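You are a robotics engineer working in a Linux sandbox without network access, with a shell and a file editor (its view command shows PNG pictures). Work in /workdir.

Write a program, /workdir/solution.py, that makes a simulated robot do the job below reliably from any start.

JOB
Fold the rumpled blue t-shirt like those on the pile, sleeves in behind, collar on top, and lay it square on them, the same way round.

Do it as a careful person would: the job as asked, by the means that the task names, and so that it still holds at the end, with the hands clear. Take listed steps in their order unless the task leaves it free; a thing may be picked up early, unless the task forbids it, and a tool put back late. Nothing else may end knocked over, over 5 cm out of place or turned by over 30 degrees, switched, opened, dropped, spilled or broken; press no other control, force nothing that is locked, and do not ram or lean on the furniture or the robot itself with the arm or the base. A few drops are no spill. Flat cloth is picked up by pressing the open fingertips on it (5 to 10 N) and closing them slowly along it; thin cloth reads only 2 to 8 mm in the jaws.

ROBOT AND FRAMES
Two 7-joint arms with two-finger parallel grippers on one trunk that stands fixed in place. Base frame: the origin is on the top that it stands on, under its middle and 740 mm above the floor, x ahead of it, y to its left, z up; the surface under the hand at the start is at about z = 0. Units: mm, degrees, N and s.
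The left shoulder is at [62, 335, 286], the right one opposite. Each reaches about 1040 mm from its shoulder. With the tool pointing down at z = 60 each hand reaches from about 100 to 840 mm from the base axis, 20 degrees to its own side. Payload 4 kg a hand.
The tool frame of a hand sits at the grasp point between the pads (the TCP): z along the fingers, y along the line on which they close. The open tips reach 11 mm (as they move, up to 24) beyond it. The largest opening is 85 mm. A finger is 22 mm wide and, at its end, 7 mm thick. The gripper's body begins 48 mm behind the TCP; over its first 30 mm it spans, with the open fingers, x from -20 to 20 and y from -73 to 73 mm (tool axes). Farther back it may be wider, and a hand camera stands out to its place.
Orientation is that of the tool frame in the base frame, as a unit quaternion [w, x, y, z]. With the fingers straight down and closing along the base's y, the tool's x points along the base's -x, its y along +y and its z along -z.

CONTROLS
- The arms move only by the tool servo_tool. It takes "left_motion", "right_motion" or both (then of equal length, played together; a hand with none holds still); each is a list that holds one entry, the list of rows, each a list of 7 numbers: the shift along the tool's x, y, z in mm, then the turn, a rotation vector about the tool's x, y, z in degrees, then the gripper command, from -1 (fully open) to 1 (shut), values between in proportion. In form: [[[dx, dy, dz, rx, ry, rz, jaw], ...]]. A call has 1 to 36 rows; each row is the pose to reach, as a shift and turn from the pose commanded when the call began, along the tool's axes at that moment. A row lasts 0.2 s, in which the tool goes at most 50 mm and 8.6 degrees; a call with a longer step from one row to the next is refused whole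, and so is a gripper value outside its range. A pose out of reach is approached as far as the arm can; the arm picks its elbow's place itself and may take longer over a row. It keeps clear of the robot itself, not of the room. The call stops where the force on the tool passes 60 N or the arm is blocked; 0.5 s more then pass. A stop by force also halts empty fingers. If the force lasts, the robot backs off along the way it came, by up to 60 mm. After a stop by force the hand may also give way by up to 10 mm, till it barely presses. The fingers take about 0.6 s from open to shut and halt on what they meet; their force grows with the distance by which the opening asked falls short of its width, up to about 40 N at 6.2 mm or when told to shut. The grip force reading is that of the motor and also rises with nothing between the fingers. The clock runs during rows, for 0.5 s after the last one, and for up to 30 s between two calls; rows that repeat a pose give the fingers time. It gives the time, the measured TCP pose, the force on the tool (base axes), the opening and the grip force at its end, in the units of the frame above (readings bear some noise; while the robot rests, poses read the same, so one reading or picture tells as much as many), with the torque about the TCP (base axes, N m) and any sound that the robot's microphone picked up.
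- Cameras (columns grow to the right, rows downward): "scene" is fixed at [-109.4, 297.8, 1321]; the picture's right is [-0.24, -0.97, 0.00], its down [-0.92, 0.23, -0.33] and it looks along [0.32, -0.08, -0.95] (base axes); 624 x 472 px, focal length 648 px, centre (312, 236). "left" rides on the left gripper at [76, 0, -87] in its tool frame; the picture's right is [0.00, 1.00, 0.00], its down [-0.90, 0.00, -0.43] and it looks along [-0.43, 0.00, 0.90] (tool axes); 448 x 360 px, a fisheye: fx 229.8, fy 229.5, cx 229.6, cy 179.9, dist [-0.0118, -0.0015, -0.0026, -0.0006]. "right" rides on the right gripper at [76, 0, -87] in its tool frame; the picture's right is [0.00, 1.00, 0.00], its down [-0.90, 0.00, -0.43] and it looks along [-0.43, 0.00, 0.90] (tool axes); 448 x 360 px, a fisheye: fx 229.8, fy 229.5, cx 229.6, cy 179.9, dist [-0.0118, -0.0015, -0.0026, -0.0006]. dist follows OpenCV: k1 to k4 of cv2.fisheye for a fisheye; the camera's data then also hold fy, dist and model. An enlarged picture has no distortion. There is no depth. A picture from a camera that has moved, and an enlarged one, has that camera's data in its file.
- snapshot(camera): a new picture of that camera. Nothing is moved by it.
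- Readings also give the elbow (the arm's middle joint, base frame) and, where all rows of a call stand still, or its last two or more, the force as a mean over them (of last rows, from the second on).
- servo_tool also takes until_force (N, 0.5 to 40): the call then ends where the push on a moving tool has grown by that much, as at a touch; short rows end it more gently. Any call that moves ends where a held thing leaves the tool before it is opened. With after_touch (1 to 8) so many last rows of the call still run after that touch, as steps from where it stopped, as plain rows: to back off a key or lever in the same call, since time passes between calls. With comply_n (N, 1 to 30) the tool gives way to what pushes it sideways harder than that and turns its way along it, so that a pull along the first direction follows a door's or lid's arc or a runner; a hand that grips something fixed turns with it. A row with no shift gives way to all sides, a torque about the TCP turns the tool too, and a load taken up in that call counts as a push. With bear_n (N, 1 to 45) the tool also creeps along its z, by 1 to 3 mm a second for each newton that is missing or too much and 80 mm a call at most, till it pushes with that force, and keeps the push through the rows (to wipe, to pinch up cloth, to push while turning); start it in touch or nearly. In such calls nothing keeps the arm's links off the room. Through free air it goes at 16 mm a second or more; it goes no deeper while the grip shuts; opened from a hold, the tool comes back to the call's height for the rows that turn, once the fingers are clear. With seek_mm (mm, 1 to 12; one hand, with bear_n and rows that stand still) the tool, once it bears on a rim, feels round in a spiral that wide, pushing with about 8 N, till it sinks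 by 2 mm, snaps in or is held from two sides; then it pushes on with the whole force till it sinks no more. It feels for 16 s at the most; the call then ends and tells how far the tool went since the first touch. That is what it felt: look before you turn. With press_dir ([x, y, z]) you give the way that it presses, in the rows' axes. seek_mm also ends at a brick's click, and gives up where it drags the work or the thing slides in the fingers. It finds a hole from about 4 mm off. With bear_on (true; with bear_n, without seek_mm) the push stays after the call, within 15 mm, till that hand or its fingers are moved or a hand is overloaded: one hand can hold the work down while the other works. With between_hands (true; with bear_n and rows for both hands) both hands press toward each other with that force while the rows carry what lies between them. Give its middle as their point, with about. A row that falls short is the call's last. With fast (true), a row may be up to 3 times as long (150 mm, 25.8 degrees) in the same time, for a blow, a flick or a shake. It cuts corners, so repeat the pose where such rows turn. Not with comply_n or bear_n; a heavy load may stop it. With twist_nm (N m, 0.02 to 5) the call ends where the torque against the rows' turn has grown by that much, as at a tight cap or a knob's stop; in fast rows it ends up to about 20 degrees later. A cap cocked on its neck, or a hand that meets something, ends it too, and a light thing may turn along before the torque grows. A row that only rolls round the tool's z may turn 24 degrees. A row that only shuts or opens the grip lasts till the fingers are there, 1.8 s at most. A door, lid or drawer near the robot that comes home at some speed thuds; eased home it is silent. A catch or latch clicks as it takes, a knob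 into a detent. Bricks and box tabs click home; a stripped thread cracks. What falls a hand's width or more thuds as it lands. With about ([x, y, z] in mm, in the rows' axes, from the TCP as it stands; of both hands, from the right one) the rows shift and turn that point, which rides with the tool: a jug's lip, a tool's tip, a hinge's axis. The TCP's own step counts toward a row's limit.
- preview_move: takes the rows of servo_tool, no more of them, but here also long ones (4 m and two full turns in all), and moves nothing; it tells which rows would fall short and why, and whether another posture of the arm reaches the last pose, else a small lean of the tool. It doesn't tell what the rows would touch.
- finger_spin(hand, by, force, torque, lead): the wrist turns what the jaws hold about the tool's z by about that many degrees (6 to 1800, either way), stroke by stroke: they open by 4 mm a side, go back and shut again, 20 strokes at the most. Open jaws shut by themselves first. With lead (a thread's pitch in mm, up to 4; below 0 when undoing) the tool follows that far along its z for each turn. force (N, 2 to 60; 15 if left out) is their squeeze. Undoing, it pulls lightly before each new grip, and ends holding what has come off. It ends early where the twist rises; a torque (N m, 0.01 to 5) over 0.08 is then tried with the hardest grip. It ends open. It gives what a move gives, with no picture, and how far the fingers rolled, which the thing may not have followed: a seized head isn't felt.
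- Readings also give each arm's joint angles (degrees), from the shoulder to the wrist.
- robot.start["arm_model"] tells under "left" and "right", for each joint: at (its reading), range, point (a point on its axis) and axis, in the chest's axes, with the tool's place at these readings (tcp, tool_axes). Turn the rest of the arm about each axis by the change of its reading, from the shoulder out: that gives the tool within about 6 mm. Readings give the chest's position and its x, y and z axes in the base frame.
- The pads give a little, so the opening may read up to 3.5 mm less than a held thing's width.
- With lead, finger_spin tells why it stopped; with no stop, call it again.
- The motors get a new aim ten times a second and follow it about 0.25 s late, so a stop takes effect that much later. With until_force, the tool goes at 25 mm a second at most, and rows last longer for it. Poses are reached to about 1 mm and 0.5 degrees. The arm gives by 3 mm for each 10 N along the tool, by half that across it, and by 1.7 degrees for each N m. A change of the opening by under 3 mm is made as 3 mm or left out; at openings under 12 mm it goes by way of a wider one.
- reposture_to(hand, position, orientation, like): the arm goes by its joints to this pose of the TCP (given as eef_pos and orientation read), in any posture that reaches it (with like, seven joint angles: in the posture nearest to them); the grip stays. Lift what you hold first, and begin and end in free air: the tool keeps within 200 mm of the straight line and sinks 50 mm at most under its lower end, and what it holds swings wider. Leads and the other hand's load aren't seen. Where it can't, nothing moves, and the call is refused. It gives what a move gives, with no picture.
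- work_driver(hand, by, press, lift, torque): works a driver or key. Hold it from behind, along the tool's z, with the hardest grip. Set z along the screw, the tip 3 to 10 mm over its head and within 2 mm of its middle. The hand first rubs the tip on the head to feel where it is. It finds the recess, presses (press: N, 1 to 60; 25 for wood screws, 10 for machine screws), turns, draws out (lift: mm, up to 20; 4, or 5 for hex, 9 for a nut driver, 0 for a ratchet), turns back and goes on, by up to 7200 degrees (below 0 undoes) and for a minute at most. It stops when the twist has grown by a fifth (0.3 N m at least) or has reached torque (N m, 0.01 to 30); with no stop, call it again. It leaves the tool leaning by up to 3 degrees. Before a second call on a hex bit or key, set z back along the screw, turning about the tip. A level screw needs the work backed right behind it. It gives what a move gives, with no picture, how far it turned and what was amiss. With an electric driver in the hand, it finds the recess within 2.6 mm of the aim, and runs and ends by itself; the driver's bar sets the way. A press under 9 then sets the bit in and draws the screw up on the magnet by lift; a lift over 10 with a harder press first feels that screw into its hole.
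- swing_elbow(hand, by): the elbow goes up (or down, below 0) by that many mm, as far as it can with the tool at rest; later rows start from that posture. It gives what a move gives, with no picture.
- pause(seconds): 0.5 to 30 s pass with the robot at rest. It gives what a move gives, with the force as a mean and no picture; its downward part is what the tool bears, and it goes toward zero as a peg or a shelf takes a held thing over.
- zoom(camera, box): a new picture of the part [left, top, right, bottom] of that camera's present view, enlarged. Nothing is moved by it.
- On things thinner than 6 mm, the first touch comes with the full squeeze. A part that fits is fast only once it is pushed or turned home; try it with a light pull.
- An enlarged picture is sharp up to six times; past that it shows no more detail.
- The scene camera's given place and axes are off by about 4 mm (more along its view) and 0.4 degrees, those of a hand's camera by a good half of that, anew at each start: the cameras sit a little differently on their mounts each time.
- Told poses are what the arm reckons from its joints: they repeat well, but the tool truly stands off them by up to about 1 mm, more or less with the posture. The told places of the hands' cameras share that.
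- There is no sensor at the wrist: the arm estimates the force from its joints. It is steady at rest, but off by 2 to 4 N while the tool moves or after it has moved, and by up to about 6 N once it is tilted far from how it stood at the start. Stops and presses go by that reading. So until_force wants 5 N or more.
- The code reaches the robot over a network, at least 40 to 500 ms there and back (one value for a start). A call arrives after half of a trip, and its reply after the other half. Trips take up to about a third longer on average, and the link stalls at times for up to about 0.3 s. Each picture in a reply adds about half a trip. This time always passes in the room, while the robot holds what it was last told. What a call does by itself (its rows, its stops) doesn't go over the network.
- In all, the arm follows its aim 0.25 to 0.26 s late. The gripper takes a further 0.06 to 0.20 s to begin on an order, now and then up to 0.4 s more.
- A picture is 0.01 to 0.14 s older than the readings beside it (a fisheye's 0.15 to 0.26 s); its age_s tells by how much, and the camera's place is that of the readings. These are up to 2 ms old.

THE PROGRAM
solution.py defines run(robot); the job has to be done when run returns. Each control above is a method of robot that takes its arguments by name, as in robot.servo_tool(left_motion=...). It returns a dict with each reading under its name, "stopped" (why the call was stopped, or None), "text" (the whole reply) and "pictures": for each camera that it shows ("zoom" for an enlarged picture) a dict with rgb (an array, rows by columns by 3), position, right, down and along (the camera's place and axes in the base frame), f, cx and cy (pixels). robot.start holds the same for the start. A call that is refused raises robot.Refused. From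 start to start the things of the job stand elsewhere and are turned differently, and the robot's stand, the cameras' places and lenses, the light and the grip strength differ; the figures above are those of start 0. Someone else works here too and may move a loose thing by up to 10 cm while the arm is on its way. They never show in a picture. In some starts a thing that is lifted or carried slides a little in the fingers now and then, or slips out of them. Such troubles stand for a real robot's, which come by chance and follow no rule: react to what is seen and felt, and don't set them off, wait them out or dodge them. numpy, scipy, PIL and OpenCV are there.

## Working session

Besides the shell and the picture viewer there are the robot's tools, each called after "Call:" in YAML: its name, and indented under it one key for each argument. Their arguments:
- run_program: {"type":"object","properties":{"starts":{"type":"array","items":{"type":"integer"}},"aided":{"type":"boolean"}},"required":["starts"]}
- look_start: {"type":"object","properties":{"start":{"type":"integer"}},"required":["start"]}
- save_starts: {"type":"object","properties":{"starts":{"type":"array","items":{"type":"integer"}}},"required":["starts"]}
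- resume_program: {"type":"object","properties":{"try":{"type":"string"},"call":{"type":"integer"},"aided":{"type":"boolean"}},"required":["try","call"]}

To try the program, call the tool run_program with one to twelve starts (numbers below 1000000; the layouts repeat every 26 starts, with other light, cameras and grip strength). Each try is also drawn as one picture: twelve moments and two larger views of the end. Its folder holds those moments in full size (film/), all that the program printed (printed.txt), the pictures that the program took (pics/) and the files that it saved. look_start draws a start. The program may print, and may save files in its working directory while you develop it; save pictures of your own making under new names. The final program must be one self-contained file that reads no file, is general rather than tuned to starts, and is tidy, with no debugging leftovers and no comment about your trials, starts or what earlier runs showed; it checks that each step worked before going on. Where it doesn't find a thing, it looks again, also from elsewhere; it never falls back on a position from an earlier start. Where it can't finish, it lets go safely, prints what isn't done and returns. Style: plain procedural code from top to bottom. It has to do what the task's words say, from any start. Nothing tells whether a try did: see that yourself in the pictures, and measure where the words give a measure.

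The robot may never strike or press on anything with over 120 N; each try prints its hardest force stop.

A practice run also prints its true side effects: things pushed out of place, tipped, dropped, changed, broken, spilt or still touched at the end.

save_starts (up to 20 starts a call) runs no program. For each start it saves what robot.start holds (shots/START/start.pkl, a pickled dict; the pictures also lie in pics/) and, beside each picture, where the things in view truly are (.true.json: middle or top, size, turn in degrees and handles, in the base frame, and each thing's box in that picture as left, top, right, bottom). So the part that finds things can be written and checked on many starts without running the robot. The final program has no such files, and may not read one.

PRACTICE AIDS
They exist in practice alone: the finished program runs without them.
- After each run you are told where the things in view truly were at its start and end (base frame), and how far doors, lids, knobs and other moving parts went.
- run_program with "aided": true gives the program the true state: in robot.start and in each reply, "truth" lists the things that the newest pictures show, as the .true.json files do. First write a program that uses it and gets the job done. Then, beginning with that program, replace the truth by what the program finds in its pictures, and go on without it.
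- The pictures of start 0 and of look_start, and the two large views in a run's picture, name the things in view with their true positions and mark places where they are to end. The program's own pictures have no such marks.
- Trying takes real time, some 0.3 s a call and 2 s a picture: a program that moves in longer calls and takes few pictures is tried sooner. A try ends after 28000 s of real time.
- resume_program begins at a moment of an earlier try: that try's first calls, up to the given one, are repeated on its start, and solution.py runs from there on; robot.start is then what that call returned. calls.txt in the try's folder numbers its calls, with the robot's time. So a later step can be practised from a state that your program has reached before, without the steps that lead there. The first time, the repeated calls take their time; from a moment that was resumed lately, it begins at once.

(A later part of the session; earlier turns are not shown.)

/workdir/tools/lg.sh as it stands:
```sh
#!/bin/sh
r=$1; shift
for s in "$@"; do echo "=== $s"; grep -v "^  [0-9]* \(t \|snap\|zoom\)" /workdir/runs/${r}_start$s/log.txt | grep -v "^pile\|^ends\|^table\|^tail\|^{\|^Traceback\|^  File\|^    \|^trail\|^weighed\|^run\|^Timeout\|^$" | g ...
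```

```bash
cd /workdir; cat tools/dbg.py tools/land.py tools/seq.py; cat tools/mock.py | head -150
```

```text
# dbg.py RUN start.n ... : masks and yoke on given looks
import sys; sys.path[:0]=['/workdir/tools']
from seq import *
def pile_of(d):
    L=open(d+'/log.txt').read(); m=re.findall(r'pile \[(-?\d+),(-?\d+)\]@(-?[\d.]+) miss (\S+)',L); m=[x for x in m if float(x[3])<6][0]
    w=S.turn(float(m[2])); return complex(int(m[0]),int(m[1]))+182*w,w
def view_at(run,key):
    i,n=map(int,key.split('.')); d=f'/workdir/runs/{run}_start{i}'
    f=[x[0] for x in looks(d) if x[2]==n][0]; setup(i); S.world['pile']=pile_of(d); p=load(f); return p,S.find_shirt(S.plan_view(p))
if __name__=='__main__':
    ims=[];lab=[]
    for key in sys.argv[2:]:
        p,v=view_at(sys.argv[1],key); im=planrgb(p); im=np.clip(im*1.2,0,255).astype(np.uint8); OUT.clear()
        outline(im,v['shirt'],(0,255,0)); S.HEAP_AREA=20000
        v['yoke'],v['edges']=S.find_yoke(v)
        if v['yoke']:
            for e in v['edges']: line(im,e,(0,255,255))
            S.shoulders_clear(v)
        print(key,int(v['shirt'].sum()*6.25),OUT)
        ims.append(cv2.resize(crop(im,S.PLAN[v['shirt']].mean(),160),None,fx=1.45,fy=1.45,interpolation=cv2.INTER_CUBIC)); lab.append(key)
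    mont(ims,4,'/workdir/view/a.png',1,lab)
import sys; sys.path[:0]=['/workdir/tools']
from dbg import *
from spr import spreads
S.HEAP_AREA=20000
for run in sys.argv[1:]:
  for d in sorted(glob.glob(f'/workdir/runs/{run}_start*')):
    i=int(d.split('start')[1])
    for s in spreads(run,i):
        setup(i); S.world['pile']=pile_of(d); v=S.find_shirt(S.plan_view(load(s['pics'][-1])))
        if not v['shirt'].any(): continue
        y,e=S.find_yoke(v)
        if not y: continue
        q=S.local(s['frame'],S.place(y,np.array([0,-92+220j,-92-220j,-189+349j,-189-349j])))
        if q[0].imag<0: q=q.conj()
        k=np.argmin(q[1:3].imag)
        print(run,i,i%26,s['n'],s['taut'],'neck',S.ri(q[0]),'held',S.ri(q[2-k]),'free',S.ri(q[1+k]),'tip',S.ri(q[3+k]),'room',int(S.room(S.place(y,np.array([-92+220j,-92-220j]))).min()),s['what'])
# seq.py RUN starts... : plan views of every look at the shirt, one row a start
import sys; sys.path[:0]=['/workdir/tools']
from looks import *
def looks(d):
    L=open(d+'/log.txt').read().split('\n'); fs={c:sorted(glob.glob(d+f'/pics/*_{c}.png'))[1:] for c in('left','right','scene')}; k={c:0 for c in fs}; out=[]; last=None
    for j,l in enumerate(L):
        m=re.match(r'\s+(\d+) snap (\w+)',l)
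        if not m: continue
        c=m.group(2); f=fs[c][k[c]] if k[c]<len(fs[c]) else None; k[c]+=1
        if c!='scene': last=(f,int(m.group(1)))
        elif last and last[1]==int(m.group(1))-1:
            what=next((x for x in L[j+1:] if re.match('heap|corner|lay flat|length fold|side fold|final|Trace',x)),'end')
            out.append((last[0],what.split()[0],last[1]))
    return out
if __name__=='__main__':
    rows=[]
    for i in sys.argv[2:]:
        rows.append([(draw(f,int(i),200,55 if w=='final' else 5,S.pile_box()[0][0] if 0 else (complex(*LAY[str(int(i)%26)]['pile'][0]) if w=='final' else None)),f'{i}.{n} {w}') for f,w,n in looks(f'/workdir/runs/{sys.argv[1]}_start{i}')[1:] if f])
    n=max(map(len,rows)); z=np.zeros((400,400,3),np.uint8)
    flat=[x for r in rows for x in r+[(z,'')]*(n-len(r))]
    mont([x[0] for x in flat],n,'/workdir/view/a.png',min(1,1900/400/n),[x[1] for x in flat])
# rough stand-in for the robot: single-layer cloth without self contact, kinematic arms, flat rendering
import sys,os,pickle,json,time,numpy as np,cv2,mujoco
sys.path[:0]=['/workdir/tools','/workdir']
from scipy.spatial.transform import Rotation as Rot
from cloth import pattern
from kin import Arm
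from geo import project
H=('left','right'); LAY=json.load(open('/workdir/tools/layouts.json')); LAY['10']['c']=[290,-180]
for i,p in {0:[[-200,-200],-135],3:[[-195,-205],-140],9:[[-260,-215],-135],14:[[-220,-200],-130],21:[[-200,200],-45],24:[[-200,190],-50],5:[[145,-620],-90],23:[[90,-600],-92]}.items():
    if not LAY[str(i)]['pile']: LAY[str(i)]['pile']=p
if os.path.exists('/workdir/tools/piles.json'):
    for i,p in json.load(open('/workdir/tools/piles.json')).items(): LAY[i]['pile']=p
def bench(i):
    i%=26; L=LAY[str(i)]; n=np.exp(1j*np.radians(180 if i in(2,4,10,17) else -45 if i in(0,3,9,14) else 0 if i in(5,15,23) else -135 if i in(21,24) else 45))
    return (complex(*L['c'])+n*(768+365j),n),400,415
def inb(b,p):
    q=(p-b[0][0])/b[0][1]; return np.minimum(b[1]-abs(q.real),b[2]-abs(q.imag))
def seg(a,b,c,d):
    t=np.linspace(0,1,9)[:,None]; return np.linalg.norm((a+t*(b-a))[:,None]-(c+t*(d-c))[None],axis=-1).min()
class Refused(Exception): pass
class Robot:
    Refused=Refused
    def __init__(s,i,young=1.2e4):
        s.start=pickle.load(open(f'/workdir/shots/{i%26}/start.pkl','rb')); s.r=dict(s.start); s.L=L=LAY[str(i%26)]; s.rng=np.random.default_rng(i); s.film=[]; s.warn=[]; s.b=bench(i)
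        s.P,s.T=pattern(33); n=s.n=len(s.P); pc,py=L['pile']; s.pc=complex(*pc); s.pd=np.exp(1j*np.radians(py+90)); s.tc=complex(*L['c']); s.td=np.exp(1j*np.radians(L['a']))
        q=(s.P[:,0]+1j*(s.P[:,1]-330))*np.exp(2j*np.pi*s.rng.random())+complex(*L['heap'])
        bodies=''.join(f'<body name="b{k}" pos="{q[k].real/1e3} {q[k].imag/1e3} 0.05"><joint type="slide" axis="1 0 0"/><joint type="slide" axis="0 1 0"/><joint type="slide" axis="0 0 1"/><geom size="0.004" mass="{0.16/n}" contype="0" conaffinity="1" friction="0.6" solref="0.01 1"/></body>' for k in range(n))
        s.m=m=mujoco.MjModel.from_xml_string(f'''<mujoco><size memory="60M"/><option timestep="0.005" solver="CG" iterations="30" tolerance="1e-5" jacobian="sparse"/>
<worldbody><geom type="plane" size="3 3 .1" friction="0.6" conaffinity="0"/><geom type="box" size=".186 .143 .039" pos="{pc[0]/1e3} {pc[1]/1e3} 0" euler="0 0 {py+90}" friction="0.6" conaffinity="0"/>{bodies}</worldbody>
<deformable><flex name="c" dim="2" radius="0.002" body="{' '.join(f'b{k}' for k in range(n))}" vertex="{' '.join(['0']*3*n)}" element="{' '.join(map(str,s.T.ravel()))}"><contact contype="0" conaffinity="0" selfcollide="none" internal="false"/>
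<elasticity young="{young}" poisson="0" thickness="0.006" elastic2d="bend"/></flex></deformable><equality><flex flex="c" solref="0.01 1" solimp="0.97 0.99 0.001"/></equality></mujoco>''')
        s.d=mujoco.MjData(m); m.dof_damping[:]=0.16/n*4; s.x0=np.c_[q.real,q.imag,q.real*0+50]; s.pins={h:{} for h in H}; s.layer=np.zeros(n); s.clock=0; s.M0=m.dof_M0.copy()
        s.arm={h:Arm(s.start,h) for h in H}; s.q={h:np.array(s.start[h+'_joint angles'],float) for h in H}; s.gap={h:85 for h in H}
        s.pose={h:(np.array(s.r[h+'_eef_pos'],float),Rot.from_quat(np.roll(s.r[h+'_orientation'],-1))) for h in H}
        k=int(np.argmin(np.linalg.norm(s.P-[s.rng.normal()*50,330+s.rng.normal()*50],axis=1))); s.pins['left']={k:np.zeros(3)}; s.mass(); hp=np.array(L['heap'],float)
        for z,tt,j in((550,2,0),(550,1,0),(250,1.2,25),(130,.6,25),(20,.6,0)): s.step({'left':np.r_[hp+s.rng.normal(size=2)*j,z]},tt)
        s.pins['left']={}; s.mass(); s.step({},0.6); x=s.X(); s.d.qpos[:]+=np.tile(np.r_[hp-(x[:,:2].max(0)+x[:,:2].min(0))/2,0],n)/1e3; s.heap=True
    def X(s): return s.x0+s.d.qpos.reshape(-1,3)*1e3
    def mass(s):
        s.m.dof_M0[:]=s.M0; s.m.dof_armature[:]=0
        for h in H:
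            for k in s.pins[h]: s.m.dof_M0[3*k:3*k+3]=100; s.m.dof_armature[3*k:3*k+3]=100
    def floor(s,p):
        q=(p[...,0]+1j*p[...,1]-s.pc)/s.pd; return 39.*((abs(q.real)<186)&(abs(q.imag)<143))
    def step(s,tips,T):
        N=int(round(T/0.005)); x=s.X(); idx=[];v=[]
        for h,p in tips.items():
            for k,o in s.pins[h].items(): idx.append(k); v.append((p+o-x[k])/1e3/T)
        if idx: s.frozen=False
        if getattr(s,'frozen',0): return
        if not idx and abs(s.d.qvel).max()<0.01 and s.clock: return
        for j in range(N):
            if idx: s.d.qvel.reshape(-1,3)[idx]=v
            mujoco.mj_step(s.m,s.d)
        s.clock+=1; x=s.X(); h=x[:,2]-s.floor(x); s.layer=np.where(h>14,s.clock+h/50,s.layer)
    def tip(s,h): return s.pose[h][0]+s.pose[h][1].apply([0,0,24])
    def grip(s,h,g):
        if g>1 and s.pins[h]:
            s.pins[h]={}; s.mass()
            if getattr(s,'taut',None) is not None and not any(s.pins.values()) and os.environ.get('IDEAL'):
                a,b=[complex(*s.tip(k)[:2]) for k in H]; mid=(a+b)/2; u=(a-b)/abs(a-b); n=1j*u*np.sign(((s.taut-mid)/(1j*u)).real)
                sg=1 if s.rng.random()<.7 else -1; import solution; sg=1 if solution.V.get('sleeve')=='left' else -1; Q=(s.P[:,0]*(1 if s.rng.random()<.5 else -1)+1j*s.P[:,1]-(-349+189j))/(.784+.621j); z=mid+sg*u*(379-Q.real)+n*(abs(Q.imag)-80)
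                x=np.c_[z.real,z.imag,z.real*0]; x[:,2]=s.floor(x)+5; s.d.qpos[:]=((x-s.x0)/1e3).ravel(); s.d.qvel[:]=0; s.layer=s.clock+(Q.imag>0)*1.; s.frozen=True
            if not any(s.pins.values()): s.taut=None
        if g<1<s.gap[h]:
            p=s.tip(h); x=s.X(); e=s.pose[h][1].inv().apply(x-p); dist=np.hypot(e[:,0],e[:,1]*0.7); ok=np.where((dist<27)&(abs(x[:,2]-p[2])<(90 if s.heap else 30)))[0]
            if len(ok):
                if s.heap: ok=[ok[np.argmax(s.layer[ok])]]; s.heap=False
                pick=[]
                for k in sorted(ok,key=lambda k:dist[k]):
                    if all(np.linalg.norm(s.P[k]-s.P[j])>70 for j in pick): pick.append(k)
                s.pins[h]={k:np.r_[(x[k]-p)[:2],0] for k in pick}; s.mass(); s.say('grip',h,[s.P[k].round().tolist() for k in pick])
        s.gap[h]=g
    def say(s,*a): print('   MOCK',*a,file=open('log.txt','a'))
    def check(s,hs):
        W={}; pts={}
        for h in H:
            if h in hs:
                s.q[h],e=s.arm[h].ik(s.pose[h][0],s.pose[h][1].as_matrix(),s.q[h],it=12,margin=1); W['ik '+h]=(-e*300,-8)
            p,R,P,A=s.arm[h].fk(s.q[h]); pts[h]=[P[1],P[3],P[5],s.tip(h)]
            W['mast '+h]=(min(seg(a,b,np.array([25,0,0.]),np.array([-238,0,1000.])) for a,b in zip(pts[h],pts[h][1:])),72)
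            e=s.pose[h][0]+s.pose[h][1].apply([[0,45,0],[0,-45,0],[0,70,-65],[0,-70,-65],[98,25,-87],[98,-25,-87],[-45,0,-130],[45,0,-130]]); W['bench '+h]=(-np.minimum(inb(s.b,e@[1,1j,0]),160-e[:,2]).max(),8)
        W['arms']=(min(seg(a,b,c,d) for a,b in zip(pts['left'],pts['left'][1:]) for c,d in zip(pts['right'],pts['right'][1:])),108)
        x=s.X(); q=(x[:,0]+1j*x[:,1]-s.tc)/s.td; W['off table']=(-(((abs(q.real)>600)|(abs(q.imag)>350))&(x[:,2]<15)).mean()*100,-12)
        W['cloth on bench']=(-np.where(x[:,2]<180,inb(s.b,x@[1,1j,0]),-99).max(),-15); W['cloth over things']=(-np.where(x[:,2]<420,inb(s.b,x@[1,1j,0]),-99).max(),-70)
        for k,(v,lim) in W.items():
            if v<lim: s.w[k]=min(s.w.get(k,1e9),round(v))
    def reply(s,dt,stopped=None):
        s.r['t']=round(s.r['t']+dt,1); s.r['stopped']=stopped; s.r['text']=''
        for h in H:
            s.r[h+'_eef_pos']=s.pose[h][0].tolist(); s.r[h+'_orientation']=np.roll(s.pose[h][1].as_quat(),1).tolist(); s.r[h+'_joint angles']=s.q[h].tolist()
            s.r[h+'_opening']=5.0 if s.pins[h] else round(s.gap[h],1)
        return dict(s.r)
    def servo_tool(s,fast=False,bear_n=None,until_force=None,**kw):
        rows={h:np.array(kw[h+'_motion'][0]) for h in H if h+'_motion' in kw}; k=3 if fast else 1; s.w={}; stopped=None
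        assert not(fast and bear_n) and len({len(r) for r in rows.values()})==1
        for h,r in rows.items():
            assert 0<len(r)<=36 and np.isfinite(r).all(); a=np.vstack([np.zeros(7),r]); R=Rot.from_rotvec(a[:,3:6],degrees=True)
            if np.linalg.norm(np.diff(a[:,:3],axis=0),axis=1).max()>50*k or np.degrees((R[:-1].inv()*R[1:]).magnitude()).max()>8.6*k: s.say('STEP TOO LONG'); raise Refused('step')
        if bear_n:
            for h in rows: p=s.tip(h); s.pose[h][0][2]+=s.floor(p)+3-p[2]
        p0=dict(s.pose)
        for i in range(len(r)):
            for h in rows: s.pose[h]=(p0[h][0]+p0[h][1].apply(rows[h][i,:3]),p0[h][1]*Rot.from_rotvec(rows[h][i,3:6],degrees=True))
            s.step({h:s.tip(h) for h in H},0.2)
            for h in rows: s.grip(h,(1-rows[h][i,6])*42.5)
            s.check(rows)
            if all(s.pins.values()):
                x=s.X(); e=max(np.linalg.norm(x[a]-x[b])-np.linalg.norm(s.P[a]-s.P[b]) for a in s.pins['left'] for b in s.pins['right'])
                if e>0 and until_force: stopped='touch'; break
                if e>25: s.w['overstretch']=round(e)
        s.step({h:s.tip(h) for h in H},0.6)
        if until_force and np.linalg.norm(s.tip('left')-s.tip('right'))>570: s.taut=complex(*(s.tip('left')+s.tip('right'))[:2])/2
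        if s.w: s.say('WARN',s.w); s.warn.append(s.w)
        return s.reply(0.2*(i+1)+0.8+(1.8 if bear_n else 0),stopped)
    def pause(s,seconds): s.step({h:s.tip(h) for h in H},seconds); return s.reply(seconds)
    def reposture_to(s,hand,position,orientation,like=None):
        s.pose[hand]=(np.array(position),Rot.from_quat(np.roll(orientation,-1))); s.q[hand]=s.arm[hand].ik(position,s.pose[hand][1].as_matrix(),like)[0]; return s.reply(8)
    def render(s,p,shape):
        c,r=np.meshgrid(np.arange(shape[1])-p['cx'],np.arange(shape[0])-p['cy']); rr=np.hypot(c,r)/p['f']+1e-9
        th=rr*(1+0.0135*rr*rr) if 'model' in p else np.arctan(rr); k=np.sin(th)/rr/p['f']
        D=(c*k)[...,None]*p['right']+(r*k)[...,None]*p['down']+np.cos(th)[...,None]*p['along']
        def hit(z): t=(z-p['position'][2])/np.minimum(D[...,2],-1e-3); return complex(*p['position'][:2])+t*(D[...,0]+1j*D[...,1])
        im=np.full((*shape,3),(110,105,100),np.uint8); g=hit(0); q=(g-s.tc)/s.td; im[(abs(q.real)<600)&(abs(q.imag)<350)]=(200,195,170)
        for b in(0,-70,60+330j,60-330j): im[abs(g-b)<46]=(60,62,70) if abs(b)<100 else (225,225,225)
        for z in(5,20,35):
            q=(hit(z)-s.pc)/s.pd-186; a=abs(q.imag); im[(q.real>-372)&(a<143)&(q.real<-np.where(a<73,25*(1-(a/73)**2),.473*(a-73)))]=(75,100,155) if z>30 else (50,65,110)
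        im[(abs(q.real+185)<20)&(a<100)]=(225,220,215); im[(abs(q.real+228)<10)&(a<100)]=(150,125,105)
        d=inb(s.b,hit(160)); im[d>0]=(140,140,145); im[(d>0)&(inb((s.b[0],400,315),hit(160))>0)]=(205,170,120)
        x=s.X(); uv=project(p,x); L=s.layer[s.T].mean(1)
        for t in s.T[np.argsort(L)]:
            if abs(uv[t]).max()>1500 or np.ptp(uv[t],axis=0).max()>200: continue
            nrm=np.cross(x[t[1]]-x[t[0]],x[t[2]]-x[t[0]]); up=nrm@(p['position']-x[t[0]])>0; m=s.P[t].mean(0); sh=0.7+0.3*abs(nrm[2])/np.linalg.norm(nrm)
            col=np.array((70,90,140) if up else (60,85,130))*sh
            cv2.fillConvexPoly(im,np.int32(uv[t]*16),col.tolist(),8,4)
            if up and abs(m[0])<130 and 120<m[1]<250:
                A=cv2.getAffineTransform(np.float32(s.P[t]),np.float32(uv[t]))
                for y0,y1,c in((156,196,(225,220,215)),(201,207,(190,150,100)),(216,230,(150,125,105))):
                    ar,pl=cv2.intersectConvexConvex(np.float32(s.P[t]),np.float32([[-99,y0],[99,y0],[99,y1],[-99,y1]]))
                    if ar>0: cv2.fillConvexPoly(im,np.int32((pl[:,0]@A[:,:2].T+A[:,2])*16),c,8,4)
        return im
    def zoom(s,camera,box): pass
    def snapshot(s,camera):
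        if camera=='scene':
            p=dict(position=np.array([200,-100,3000.]),right=np.array([0,-1.,0]),down=np.array([-1.,0,0]),along=np.array([0,0,-1.]),f=600,cx=150,cy=140); im=p['rgb']=s.render(p,(280,300)); im=im[:,:,::-1].copy()
            for h in H: cv2.polylines(im,[np.int32(project(p,np.array([[60,330 if h=='left' else -330,0],s.tip(h)])))],False,(0,0,255) if s.pins[h] else (0,200,0))
            s.film.append(im)
        else:
            x,R=s.pose[camera]; p=dict(s.start['pictures'][camera],position=x+R.apply([76,0,-87]),right=R.apply([0,1,0]),down=R.apply([-.9027,0,-.4302]),along=R.apply([-.4302,0,.9027])); p['rgb']=s.render(p,(360,448))
        s.reply(0.3); return {'pictures':{camera:p}}
```

```bash
cd /workdir; tools/lg.sh 017 32 46 39 31 | grep -v "^   option\|^   sleeve\|^   past\|steered" | cut -c1-150 | head -230
```

```text
=== 32
heap right [147,-106]
tip [171,-25] hang 438
tip [377,-80] hang 753
spread left [276,-336]@-160.5 -1 cost 42
taut 786 from 642, grips 2
corner left [148,12] sleeve left False
tip [386,-100] hang 765
tip [223,93] hang 785
spread left [270,-334]@-162.5 -1 cost 42
taut 751 from 675, grips 2
corner left [235,28] sleeve left False
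tip [453,-107] hang 811
tip [243,63] hang 762
spread left [276,-328]@-161.5 -1 cost 42
taut 785 from 653, grips 2
corner left [478,-55] sleeve left False
tip [357,-18] hang 722
tip [298,33] hang 735
spread left [280,-338]@-159.0 -1 cost 40
taut 788 from 624, grips 2
print [423,-10]@73.5 140 0.59
print [329,-348]@-104.5 182 0.57
corner left [158,38] sleeve left False
tip [260,-109] hang 681
tip [263,-42] hang 685
tip [344,-110] hang 738
spread left [276,-342]@-159.0 -1 cost 41
taut 788 from 628, grips 2
corner left [205,-218] sleeve left False
tip [379,-43] hang 515
tip [275,79] hang 772
spread left [274,-330]@-161.5 -1 cost 42
taut 792 from 659, grips 2
yoke [490,-29]@59.5 miss 2.3 next 10.5 filled 1.00 dip 18 chord 141 [[-30,-136],[-22,142]] [-142,64]
print [507,1]@56.0 140 0.59
print [308,-294]@-124.0 182 0.70
   clear [3.3 0.9] 1.0
shoulders cost 233 -1.0
=== 46
heap right [141,-107]
tip [123,-74] hang 438
tip [459,-118] hang 748
spread left [290,-334]@-171.5 -1 cost 44
taut 817 from 635, grips 2
yoke [538,-98]@41.5 miss 3.4 next 8.5 filled 1.00 dip 12 chord 139 [[-33,-135],[-31,136]] 0
   clear [47.8  2.6] 1.0
corner left [212,70] sleeve left True
tip [467,-107] hang 749
spread left [290,-334]@-171.5 -1 cost 44
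taut 822 from 637, grips 2
corner left [585,-170] sleeve left False
tip [461,-57] hang 726
tip [296,28] hang 737
spread left [290,-340]@-170.0 -1 cost 44
taut 748 from 624, grips 2
yoke [501,-64]@52.4 miss 3.2 next 10.0 filled 1.00 dip 14 chord 143 [[-31,-139],[-32,138]] 0
   clear [1.3 2. ] 1.0
shoulders cost 0 -1.0
lay flat [501,-64]@52.4 down [[629,-267],[272,2]] [[-92,220],[-92,-220]] to [176,-296]@-134.5 cost 184 run 380 left -1.0
taut 502 from 444, grips 439
yoke [232,-196]@-135.7 miss 15.8 next 15.9 filled 1.00 dip 6 chord 159 [[0,-154],[13,150]] [-100,64]
print [218,-296]@-139.0 140 0.62
print [484,-60]@41.5 182 0.61
expected flat [176,-296]@-134.5 None None
corner left [138,-8] sleeve left False
tip [444,20] hang 685
   OFF left [-144,-118,79] 9.1 ['stopped in row 12 (left hand): the force on the tool passed its limit at 60 N (the readings are from after the stop);
   OFF right [53,378,-5] 55.8 ['stopped in row 12 (left hand): the force on the tool passed its limit at 60 N (the readings are from after the stop); 
TROUBLE stopped in row 12 (left hand): the force on the tool passed its limit at 60 N (the readings are from after the stop); the commanded pose is no
corner left [110,-110] sleeve left False
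tip [499,-120] hang 774
tip [175,-85] hang 688
tip [534,-163] hang 812
spread left [274,-330]@-171.0 -1 cost 61
taut 815 from 702, grips 2
corner left [608,-142] sleeve left False
tip [502,-69] hang 755
tip [214,-106] hang 653
tip [467,-119] hang 754
spread left [290,-334]@-171.5 -1 cost 44
taut 790 from 643, grips 2
yoke [571,-82]@50.5 miss 2.2 next 10.5 filled 1.00 dip 15 chord 143 [[-30,-138],[-27,140]] 0
   clear [2.6 2.1] 1.0
shoulders cost 0 -1.0
lay flat [571,-82]@50.5 down [[687,-290],[347,2]] [[-92,219],[-92,-219]] to [176,-296]@-134.5 cost 184 run 380 left -1.0
taut 503 from 455, grips 439
yoke [156,-220]@-114.3 miss 12.5 next 14.1 filled 1.00 dip 8 chord 123 [[-56,-105],[16,134]] [-118,77]
print [152,-290]@-131.0 140 0.75
print [140,-286]@-136.5 182 0.79
expected flat [176,-296]@-134.5 None ('[19,-33]', -2)
waist [246,210] cost 0
length fold [140,-286]@-136.5 [[550,-204],[268,93]] [[0,223],[0,-187]] to [410,64]@100.0 cost 330
taut 447 from 412, grips 410
PILE MOVED
yoke [387,90]@104.1 miss 1.8 next 8.5 filled 1.00 dip 18 chord 148 [[-54,-122],[-29,142]] [-189,8]
print [382,88]@103.0 140 0.91
expected doubled [410,64]@100.0 ('[30,18]', 4) ('[28,23]', 3)
lengths 356 skew -4.5 [246,226]
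=== 39
PILE MOVED
heap right [148,-101]
tip [249,-54] hang 396
tip [281,-122] hang 706
tip [179,55] hang 747
spread left [274,-254]@-147.5 -1 cost 42
taut 770 from 634, grips 2
yoke [232,71]@75.9 miss 6.7 next 9.3 filled 1.00 dip 27 chord 157 [[-17,-149],[-49,126]] 0
yoke [229,72]@75.6 miss 5.6 next 9.8 filled 0.98 dip 27 chord 157 [[-18,-149],[-49,126]] 0
   clear [ 2.  36.2] 0.5
corner left [145,82] sleeve left False
tip [452,-128] hang 816
tip [317,73] hang 751
spread left [270,-250]@-147.5 -1 cost 42
taut 824 from 641, grips 2
yoke [250,79]@87.2 miss 12.3 next 12.9 filled 1.00 dip 0 chord 134 [[-64,-100],[-19,139]] 0
corner left [82,68] sleeve left False
tip [344,-141] hang 751
tip [328,85] hang 760
spread left [270,-250]@-147.5 -1 cost 42
taut 778 from 650, grips 2
corner left [120,40] sleeve left False
tip [449,-116] hang 810
tip [222,58] hang 746
spread left [274,-254]@-147.5 -1 cost 42
taut 767 from 636, grips 2
yoke [148,-115]@-156.0 miss 10.0 next 11.1 filled 1.00 dip 21 chord 79 [[-33,-93],[-7,114]] 0
corner left [220,122] sleeve left False
tip [419,-152] hang 803
tip [243,58] hang 745
spread left [274,-254]@-147.5 -1 cost 42
taut 770 from 635, grips 2
yoke [113,-19]@-154.1 miss 10.8 next 12.6 filled 0.85 dip 23 chord 100 [[16,-113],[-9,124]] 0
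=== 31
PILE MOVED
heap right [214,-104]
tip [219,-96] hang 403
tip [201,-19] hang 750
spread left [140,-408]@176.0 -1 cost 47
taut 739 from 640, grips 2
yoke [389,-166]@46.4 miss 2.6 next 9.6 filled 1.00 dip 14 chord 135 [[-32,-134],[-29,134]] 0
yoke [390,-166]@45.3 miss 2.3 next 5.7 filled 1.00 dip 15 chord 140 [[-32,-137],[-33,135]] 0
   clear [0.9 3.5] 0.9230769230769231
corner right [512,-528] sleeve right True
tip [363,60] hang 741
spread right [124,-260]@-167.5 -1 cost 211
taut 819 from 634, grips 2
yoke [441,-413]@-36.1 miss 5.8 next 9.1 filled 1.00 dip 13 chord 141 [[-39,-101],[-34,135]] 0
   clear [36.5  2.2] 1.0
corner left [490,-32] sleeve left True
tip [300,-56] hang 725
spread left [126,-442]@169.0 -1 cost 47
taut 666 from 613, grips 2
corner left [205,-202] sleeve left False
tip [299,38] hang 659
tip [283,22] hang 719
spread left [126,-442]@169.0 -1 cost 47
taut 703 from 603, grips 2
yoke [461,-592]@-39.7 miss 9.4 next 11.0 filled 1.00 dip 16 chord 161 [[30,-149],[-65,112]] 0
corner left [212,-120] sleeve left False
tip [257,-12] hang 737
tip [299,63] hang 745
spread left [140,-408]@176.0 -1 cost 47
taut 762 from 634, grips 2
yoke [430,-265]@40.6 miss 1.9 next 9.8 filled 1.00 dip 17 chord 134 [[-36,-130],[-29,134]] 0
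   clear [2.5 1.9] 1.0
shoulders cost 0 -1.0
lay flat [430,-265]@40.6 down [[497,-488],[224,-152]] [[-92,219],[-92,-219]] to [16,-266]@-174.5 cost 140 run 430 left -1.0
taut 498 from 435, grips 439
yoke [66,-64]@-176.6 miss 10.3 next 10.6 filled 1.00 dip 4 chord 159 [[-50,-135],[-2,154]] [-120,171]
print [4,-243]@-175.5 140 0.88
expected flat [16,-266]@-174.5 None ('[9,-24]', -1)
waist [246,195] cost 0
length fold [4,-243]@-175.5 [[375,-437],[344,-44]] [[0,223],[0,-172]] to [140,54]@169.0 cost 303
taut 431 from 396, grips 395
yoke [125,51]@169.7 miss 1.4 next 9.9 filled 1.00 dip 17 chord 141 [[-30,-138],[-28,137]] [-187,9]
print [119,39]@170.5 140 0.92
expected doubled [140,54]@169.0 ('[14,6]', 1) ('[18,19]', 1)
lengths 361 skew -1.3 [246,232]
side fold [122,45]@169.5 1 left cost 76 [[186,-119],[428,-163]] to [339,-615]@0.3 [[246,-466],[-1,-468]]
taut 255 from 246, grips 246
print [343,-594]@4.0 140 0.82
final ('[5,21]', np.float64(3.7)) past 23 sticks 18
off pile right [277,-515]
tip [187,-2] hang 516
tip [248,-26] hang 640
tip [240,16] hang 749
spread right [124,-260]@-167.5 -1 cost 211
taut 820 from 635, grips 2
yoke [481,-437]@-25.8 miss 2.7 next 9.4 filled 1.00 dip 13 chord 147 [[-31,-141],[-35,138]] 0
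   clear [58.9  1.9] 1.0
```

```bash
cd /workdir; python3 tools/seq.py 017 32 46 39 31
```

```text
(no output)
```

View /workdir/view/a.png

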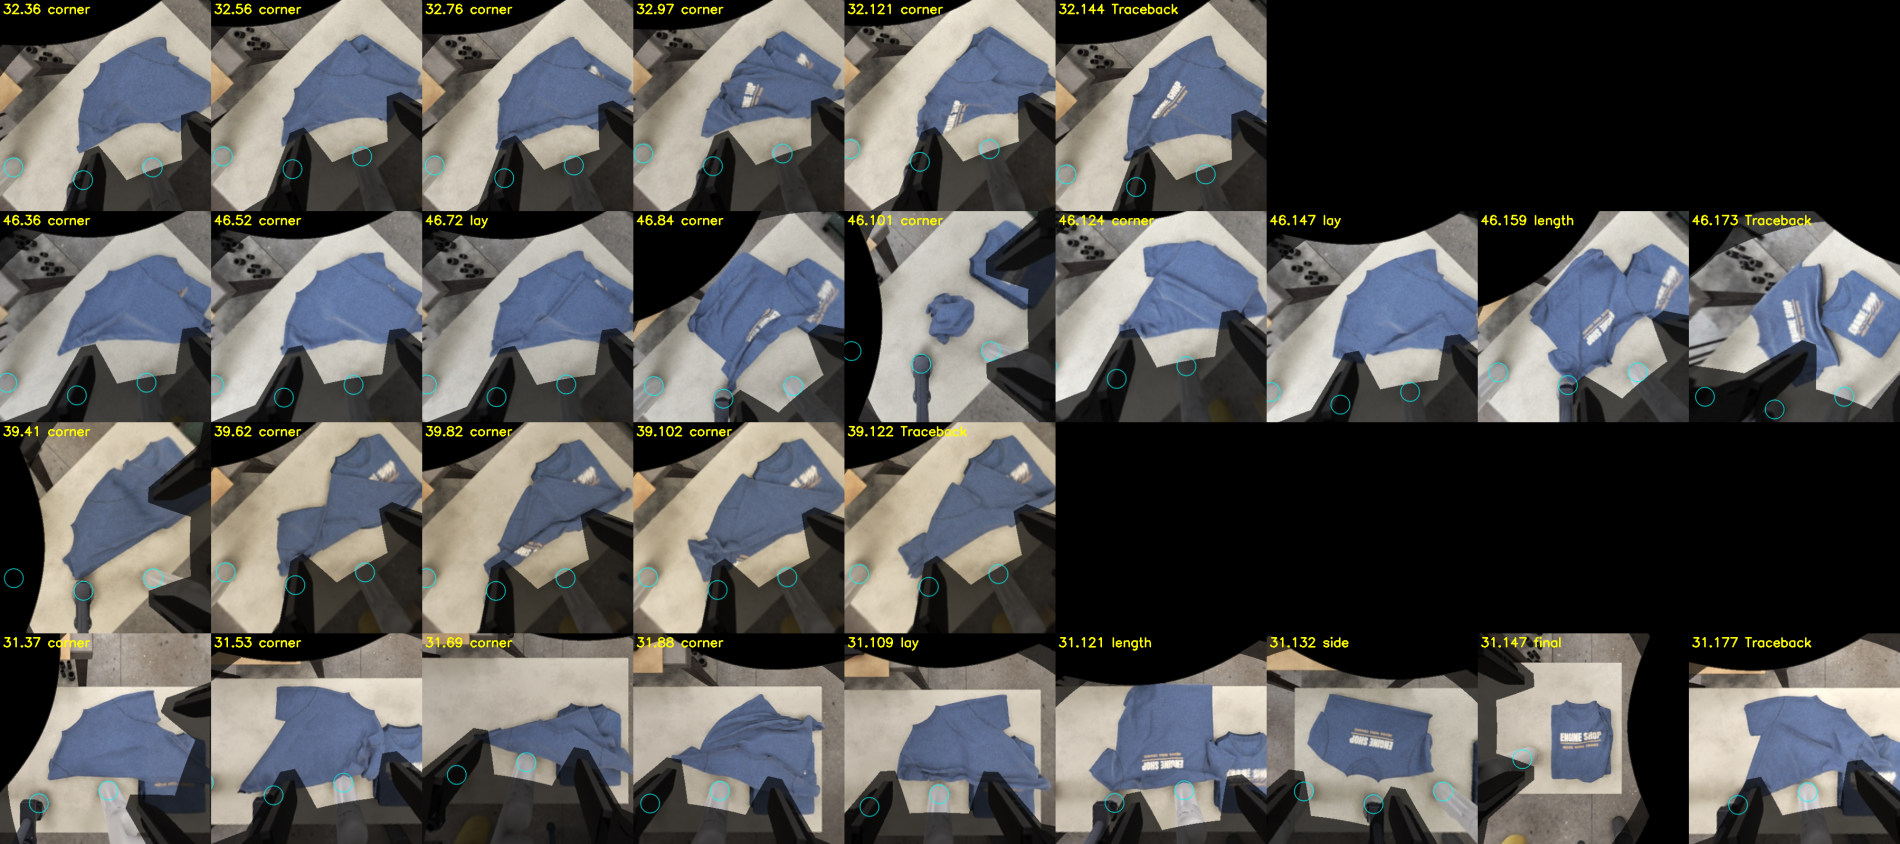

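```bash
cd /workdir; for s in 29 35; do echo == $s; grep -n "^final" runs/017_start$s/log.txt | head -3; n=$(grep -n "^final" runs/017_start$s/log.txt | head -1 | cut -d: -f1); tail -n +$n runs/017_start$s/log.txt | grep -v "snap\|^   past" | cut -c1-235 | head -42; done
```

```text
== 29
176:final ('[-3,-19]', np.float64(-3.3)) past 22 sticks 21
1185:final None past 39 sticks 24
final ('[-3,-19]', np.float64(-3.3)) past 22 sticks 21
  100 zoom right
off pile right [-215,-310]
  101 t 266.5 real 3035  l[353,500,423] f[0,1,0] o84.8 J[12,3,46,83,-3,95,4] r[-198,-375,424] f[2,-1,-1] o84.8 J[-51,-45,46,93,35,117,-65]
  102 t 268.9 real 3051  l[353,500,423] f[0,1,0] o84.8 J[12,3,46,83,-3,95,4] r[-216,-309,78] f[0,-1,-1] o50.0 J[-53,-86,69,137,72,101,-51]
  103 t 276.9 real 3204  l[353,500,423] f[0,1,0] o84.8 J[12,3,46,83,-3,95,4] r[-218,-309,69] f[0,1,7] o6.5 J[-53,-87,71,137,74,100,-51]
  104 t 278.4 real 3234  l[353,500,423] f[0,1,0] o84.8 J[12,3,46,83,-3,95,4] r[-216,-309,302] f[0,1,-1] o3.5 J[-52,-66,44,112,45,117,-46]
   OFF right [-18,1,-502] 54.5 ["right hand out of reach, approached as far as the arm can: row 5 (row 5: the arm would meet the robot's body; short by 11.0 mm and 0.0 degrees)"]
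TROUBLE the right arm fell short
  105 t 279.8 real 3248  l[353,500,423] f[0,1,0] o50.0 J[12,3,46,83,-3,95,4] r[-216,-309,303] f[0,1,-1] o3.5 J[-52,-66,44,112,45,117,-46]
  106 t 281.1 real 3263  l[352,500,479] f[2,1,-1] o50.0 J[11,4,46,72,-3,104,4] r[-216,-309,303] f[0,1,-1] o3.5 J[-52,-66,44,112,45,117,-46]
  107 t 281.9 real 3271  l[352,500,478] f[2,1,-1] o50.0 J[11,4,46,72,-3,104,4] r[-216,-309,303] f[0,1,-1] o3.5 J[-52,-66,44,112,45,117,-46]
   OFF right [-16,1,-415] 42.1 ["right hand out of reach, approached as far as the arm can: row 1 (row 1: the arm would meet the robot's body; short by 45.0 mm and 0.0 degrees)"]
  108 t 282.7 real 3279  l[350,486,492] f[0,1,0] o50.0 J[14,0,43,73,0,103,-1] r[-216,-309,303] f[0,1,-1] o3.5 J[-52,-66,44,112,45,117,-46]
   OFF left [5,27,-27] 4.6 ["right hand out of reach, approached as far as the arm can: row 1 (row 1: the arm would meet the robot's body; short by 19.0 mm and 0.0 degrees)"]
   OFF right [-31,-25,-40] 0.0 ["right hand out of reach, approached as far as the arm can: row 1 (row 1: the arm would meet the robot's body; short by 19.0 mm and 0.0 degrees)"]
  109 t 283.7 real 3289  l[350,486,492] f[0,1,0] o50.0 J[14,0,43,73,0,104,-1] r[-216,-309,303] f[0,1,-1] o3.5 J[-52,-66,44,112,45,117,-46]
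  110 t 285.0 real 3303  l[343,483,546] f[0,1,-1] o50.0 J[21,-7,40,68,7,104,-8] r[-216,-309,303] f[0,1,-1] o3.5 J[-52,-66,44,112,45,117,-46]
  111 t 285.8 real 3311  l[343,483,546] f[0,1,-1] o50.0 J[21,-7,40,68,7,104,-8] r[-216,-309,303] f[0,1,-1] o3.5 J[-52,-66,44,112,45,117,-46]
   OFF right [-16,1,-415] 42.0 ["right hand out of reach, approached as far as the arm can: row 1 (row 1: the arm would meet the robot's body; short by 45.0 mm and 0.0 degrees)"]
  112 t 286.6 real 3318  l[341,469,559] f[1,2,0] o50.0 J[22,-10,35,68,10,104,-13] r[-216,-309,303] f[0,1,-1] o3.5 J[-52,-66,44,112,45,117,-46]
   OFF left [7,26,-26] 4.4 ["right hand out of reach, approached as far as the arm can: row 1 (row 1: the arm would meet the robot's body; short by 19.0 mm and 0.0 degrees)"]
   OFF right [-31,-25,-40] 0.0 ["right hand out of reach, approached as far as the arm can: row 1 (row 1: the arm would meet the robot's body; short by 19.0 mm and 0.0 degrees)"]
  113 t 287.5 real 3328  l[341,469,559] f[1,2,0] o50.0 J[22,-10,35,68,9,104,-13] r[-216,-309,303] f[0,1,-1] o3.5 J[-52,-66,44,112,45,117,-46]
  114 t 288.9 real 3341  l[324,461,610] f[1,1,0] o50.0 J[22,-15,25,65,16,105,-18] r[-216,-309,303] f[0,1,-1] o3.5 J[-52,-66,44,112,45,117,-46]
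  115 t 289.6 real 3349  l[324,461,610] f[1,1,0] o50.0 J[22,-15,25,65,16,105,-18] r[-216,-309,303] f[0,1,-1] o3.5 J[-52,-66,44,112,45,117,-46]
   OFF right [-16,1,-415] 42.0 ["right hand out of reach, approached as far as the arm can: row 1 (row 1: the arm would meet the robot's body; short by 45.0 mm and 0.0 degrees)"]
  116 t 290.4 real 3356  l[321,448,623] f[0,0,2] o50.0 J[21,-16,22,63,17,105,-21] r[-216,-309,303] f[0,1,-1] o3.5 J[-52,-66,44,112,45,117,-46]
   OFF left [5,27,-26] 5.3 ["right hand out of reach, approached as far as the arm can: row 1 (row 1: the arm would meet the robot's body; short by 19.0 mm and 0.0 degrees)"]
   OFF right [-31,-25,-40] 0.0 ["right hand out of reach, approached as far as the arm can: row 1 (row 1: the arm would meet the robot's body; short by 19.0 mm and 0.0 degrees)"]
  117 t 291.4 real 3366  l[322,448,623] f[0,0,1] o50.0 J[21,-16,22,64,16,105,-21] r[-216,-309,303] f[0,1,-1] o3.5 J[-52,-66,44,112,45,117,-46]
  118 t 292.7 real 3379  l[296,437,670] f[0,0,0] o50.0 J[19,-20,12,60,22,106,-24] r[-216,-309,302] f[0,1,-1] o3.5 J[-52,-66,44,112,45,117,-46]
  119 t 293.5 real 3387  l[296,436,670] f[0,0,0] o50.0 J[19,-20,12,60,22,107,-24] r[-216,-309,303] f[0,1,-1] o3.5 J[-52,-66,44,112,45,117,-46]
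   OFF right [-16,1,-415] 42.0 ["right hand out of reach, approached as far as the arm can: row 1 (row 1: the arm would meet the robot's body; short by 45.0 mm and 0.0 degrees)"]
  120 t 294.8 real 3406  l[312,450,610] f[0,0,1] o58.8 J[21,-17,22,66,17,105,-21] r[-215,-315,313] f[1,0,0] o21.5 J[-51,-64,44,110,44,118,-48]
   OFF left [-43,-50,186] 25.2 ["right hand out of reach, approached as far as the arm can: row 1 (row 1: the arm would meet the robot's body; short by 23.0 mm and 4.0 degrees)"]
   OFF right [-19,60,-111] 24.0 ["right hand out of reach, approached as far as the arm can: row 1 (row 1: the arm would meet the robot's body; short by 23.0 mm and 4.0 degrees)"]
  121 t 297.9 real 3419  l[407,530,424] f[1,1,-1] o58.8 J[-31,12,-1,71,0,97,0] r[-215,-315,313] f[1,0,0] o21.5 J[-51,-64,44,110,44,118,-48]
  122 t 298.6 real 3420  l[407,530,424] f[1,0,-1] o58.8 J[-31,12,-1,71,0,97,0] r[-215,-315,313] f[1,0,0] o21.5 J[-51,-64,44,110,44,118,-48]
   OFF right [0,0,-111] 0.0 ["right hand out of reach, approached as far as the arm can: row 1 (row 1: the arm would meet the robot's body; short by 56.0 mm and 0.0 degrees)"]
TROUBLE the right arm fell short
  123 t 300.2 real 3422  l[407,530,424] f[1,0,-1] o58.8 J[-31,12,-1,71,0,97,0] r[-215,-315,313] f[1,0,0] o50.5 J[-51,-64,44,110,44,118,-48]
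== 35
132:final ('[-7,-7]', np.float64(-1.8)) past 70 sticks 5
322:final ('[-10,0]', np.float64(0.6)) past 31 sticks 16
342:final ('[-6,0]', np.float64(1.6)) past 30 sticks 18
final ('[-7,-7]', np.float64(-1.8)) past 70 sticks 5
  80 zoom right
off pile right [-227,-356]
  81 t 233.8 real 2301  l[354,500,427] f[1,-1,-1] o85.2 J[-6,3,26,82,-1,95,2] r[-197,-376,424] f[0,0,2] o85.2 J[-51,-45,46,92,35,118,-35]
  82 t 236.2 real 2314  l[354,500,426] f[0,-1,-1] o85.2 J[-6,3,26,82,-1,95,2] r[-227,-356,78] f[0,1,2] o50.4 J[-45,-80,75,135,72,94,-42]
  83 t 247.1 real 2480  l[354,501,426] f[0,-1,-1] o85.2 J[-6,3,26,82,-1,95,2] r[-226,-356,67] f[1,1,7] o4.0 J[-45,-82,77,136,74,93,-42]
  84 t 251.1 real 2541  l[354,500,427] f[0,0,-1] o85.2 J[-6,3,26,82,-1,95,2] r[-206,-351,802] f[0,0,1] o2.0 J[-112,-16,4,38,50,112,25]
   OFF right [1,4,-2] 0.5 []
trail right [362,278]@-119.5 cost 82
  85 t 259.2 real 2621  l[423,541,427] f[1,0,-1] o85.2 J[-15,15,22,68,-6,98,65] r[250,80,658] f[0,-1,1] o2.0 J[45,12,-34,35,13,104,-7]
  86 t 261.3 real 2640  l[423,541,427] f[1,0,-1] o85.2 J[-15,15,22,68,-6,98,65] r[150,-99,505] f[1,1,1] o2.0 J[30,-13,-25,80,-8,105,7]
tail top 790 landing 98
tip [308,176] hang 720
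  88 t 265.6 real 2688  l[308,178,28] f[0,0,2] o49.6 J[29,32,-4,135,10,13,78] r[150,-99,505] f[1,1,0] o2.0 J[30,-13,-25,80,-8,105,7]
  89 t 269.6 real 2733  l[310,178,26] f[1,0,7] o4.0 J[29,32,-4,135,10,12,78] r[150,-99,505] f[1,1,0] o2.0 J[30,-13,-25,80,-8,105,7]
trail left [192,-80]@74.0 cost 62
  90 t 276.9 real 2847  l[308,333,501] f[1,0,0] o3.6 J[29,-13,20,82,6,104,64] r[418,-199,426] f[0,0,2] o85.2 J[14,9,-8,74,1,96,29]
tail top 790 landing 110
tip [254,32] hang 711
  92 t 280.4 real 2890  l[308,332,502] f[1,0,0] o3.6 J[29,-13,20,81,6,104,64] r[256,33,29] f[1,0,2] o50.0 J[51,40,-15,112,20,30,-6]
  93 t 284.0 real 2940  l[308,332,502] f[1,0,0] o3.6 J[29,-13,20,81,6,104,64] r[257,34,30] f[0,1,7] o3.6 J[51,40,-15,113,20,30,-6]
trail right [362,278]@-119.5 cost 64
  94 t 291.4 real 3054  l[291,522,423] f[2,2,0] o85.2 J[4,-3,42,88,2,95,27] r[148,-99,502] f[1,1,0] o3.2 J[46,-12,-15,81,-4,104,1]
tail top 790 landing 127
tip [253,175] hang 699
  96 t 295.4 real 3106  l[252,175,26] f[1,2,6] o50.4 J[39,31,1,140,-2,12,2] r[148,-99,502] f[1,1,0] o3.2 J[46,-12,-15,81,-4,104,1]
  97 t 298.6 real 3155  l[253,174,30] f[1,0,8] o7.2 J[39,31,0,139,-2,14,3] r[148,-99,502] f[1,1,0] o3.2 J[46,-12,-15,81,-4,104,1]
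spread right [130,218]@172.0 -1 cost 28
  98 t 302.1 real 3203  l[471,461,583] f[0,-2,0] o4.8 J[4,9,31,48,-8,105,9] r[388,-121,582] f[1,1,1] o2.8 J[31,3,-2,54,0,103,3]
  99 t 304.8 real 3236 stopped in row 9 (right hand): the force on the tool changed by as much as was asked; the commanded pose now lies on the row's line, as far along as the tool got l[475,496,583] f[1,1,-1] o4.8 J[1,12,36,46,-10,105
   OFF left [-8,-61,0] 2.0 ["stopped in row 9 (right hand): the force on the tool changed by as much as was asked; the commanded pose now lies on the row's line, as far along as the tool got"]
   OFF right [8,58,-1] 2.2 ["stopped in row 9 (right hand): the force on the tool changed by as much as was asked; the commanded pose now lies on the row's line, as far along as the tool got"]
taut 652 from 589, grips 2
  101 t 311.4 real 3303  l[175,542,64] f[2,1,0] o35.6 J[-40,24,26,141,-26,22,75] r[86,-102,63] f[1,1,2] o36.0 J[76,24,-11,139,13,23,-63]
  102 t 313.7 real 3310  l[176,543,225] f[1,1,0] o35.6 J[-21,-5,38,127,4,57,41] r[84,-100,223] f[0,1,1] o36.0 J[65,-4,-18,127,-1,57,-47]
  103 t 316.2 real 3313  l[352,86,424] f[-1,2,0] o85.2 J[30,10,-12,74,2,96,-32] r[354,-500,423] f[1,1,2] o85.2 J[6,3,40,83,-2,95,4]
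yoke [147,373]@175.3 miss 7.1 next 10.1 filled 1.00 dip 20 chord 100 [[-3,-124],[4,124]] 0
  106 t 320.7 real 3320  l[352,85,424] f[-1,1,0] o85.2 J[31,10,-12,74,2,96,-32] r[406,-530,424] f[0,1,1] o85.2 J[-32,12,-2,71,0,97,0]
   sleeve 1 2.8 hem 5.9
   sleeve -1 5.2 hem 5.9
   option left False 1 [175,550] False 551
   option right False 1 [498,120] False 598
```

```bash
cd /workdir; cat tools/plans.py; cat tools/pack.py; cat tools/hang.py
```

```text
import sys,os; sys.path[:0]=['/workdir/tools','/workdir']
from lay import *
import time
os.chdir('/tmp'); open('log.txt','w')
shirt=np.r_[S.top_edge(np.linspace(-204,204,30)),-189+349j,-298+254j,-279+242j,-660+245j,-660-245j,-279-242j,-298-254j,-189-349j]
dbl=np.where(shirt.real<-364,-364+1j*shirt.imag,shirt)
def arrows(im,f,g,a,b,col):
    for h in g: cv2.arrowedLine(im,px(S.place(f,g[h]+a))[0].tolist(),px(S.place(f,g[h]+b))[0].tolist(),(255,0,255) if h=='left' else (0,170,170),1,tipLength=.05)
ims=[];lab=[]
for i in sys.argv[1:]:
    t=time.time(); im=base(i); S.weigh_hands(); print(i,round(time.time()-t,1),open('log.txt').read().split('\n')[-2])
    for h in S.HANDS:
        im=base(i); c,f,sd=S.plan_spread(380,h)
        sh=np.array([379j,-110+344j,-239+280j,-330+166j,-363+24j,-370-160j,-225-175j,-216-140j,-379j])
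        poly(im,S.place(f,sh if sd*S.OUTWARD[h]>0 else sh.conj()),(0,0,255)); arrows(im,f,S.apart(380*sd),-S.SPREAD_RUN,0,0)
        ims.append(im); lab.append(f"{i} {h[0]} {c:.0f}")
    for sg in (1,-1):
        im=base(i); g={'left':-92+218j*sg,'right':-92-218j*sg}; c,f,run=S.plan_flat(g); poly(im,S.place(f,np.maximum(shirt.real,-92-run)+1j*shirt.imag),(0,0,255)); arrows(im,f,g,-run,0,0); ims.append(im); lab.append(f'{c:.0f} r{run}')
        poly(im,S.place(f,np.array([-157+100j,-229+100j,-229-100j,-157-100j])),(0,150,0))
    for sg in (1,-1):
        im=base(i); g={'left':222j*sg,'right':-222j*sg}; f,c=S.plan_doubled(g); poly(im,S.place(f,dbl),(0,0,255)); arrows(im,f,g,70,-324,0); o=S.side_options(f); k=min(o,key=o.get)
        for hh,p in S.side_grips(*k).items():
            for ff in (f,S.world['pile']): cv2.circle(im,px(S.place(ff,p))[0].tolist(),4,(255,0,255) if hh=='left' else (0,170,170),-1)
        ims.append(im); lab.append(f'{c:.0f} {o[k]:.0f}')
mont(ims,6,'/workdir/view/a.png',0.8,lab)
# pack.py RUN starts... : enlarged views of the packet
import sys; sys.path[:0]=['/workdir/tools']
from fin import *
ims=[];lab=[]
for i in sys.argv[2:]:
    d=f'/workdir/runs/{sys.argv[1]}_start{i}'; fs=sorted(glob.glob(d+'/pics/*zoom*.png')); fin=re.findall(r'\nfinal (.*)',open(d+'/log.txt').read())
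    for f,t in list(zip(fs,fin))[:1 if len(fs)>4 else 4]:
        im=cv2.imread(f); s=min(620/im.shape[1],480/im.shape[0]); im=cv2.resize(im,None,fx=s,fy=s,interpolation=cv2.INTER_CUBIC); o=np.zeros((480,620,3),np.uint8); o[:im.shape[0],:im.shape[1]]=np.clip(im*1.3,0,255)[:480,:620]
        ims.append(o); lab.append(str(i)+' '+t.replace('np.float64',''))
mont(ims,3,'/workdir/view/a.png',1 if len(ims)<=12 else 0.8,lab)
# hang.py RUN key starts... : scene pictures taken first after each log line that begins with key, and the one after
import sys; sys.path[:0]=['/workdir/tools']
from looks import *
ims=[];lab=[]
for i in sys.argv[3:]:
    d=f'/workdir/runs/{sys.argv[1]}_start{i}'; L=open(d+'/log.txt').read().split('\n'); fs=sorted(glob.glob(d+'/pics/*_scene.png'))[1:]; k=0; want=0
    for l in L:
        if l.startswith(sys.argv[2]): want=2
        m=re.match(r'\s+(\d+) snap scene',l)
        if m:
            if want and k<len(fs): ims.append(cv2.imread(fs[k])); lab.append(f'{i}.{m[1]}'); want-=1
            k+=1
mont(ims,4,'/workdir/view/a.png',0.78,lab)
```

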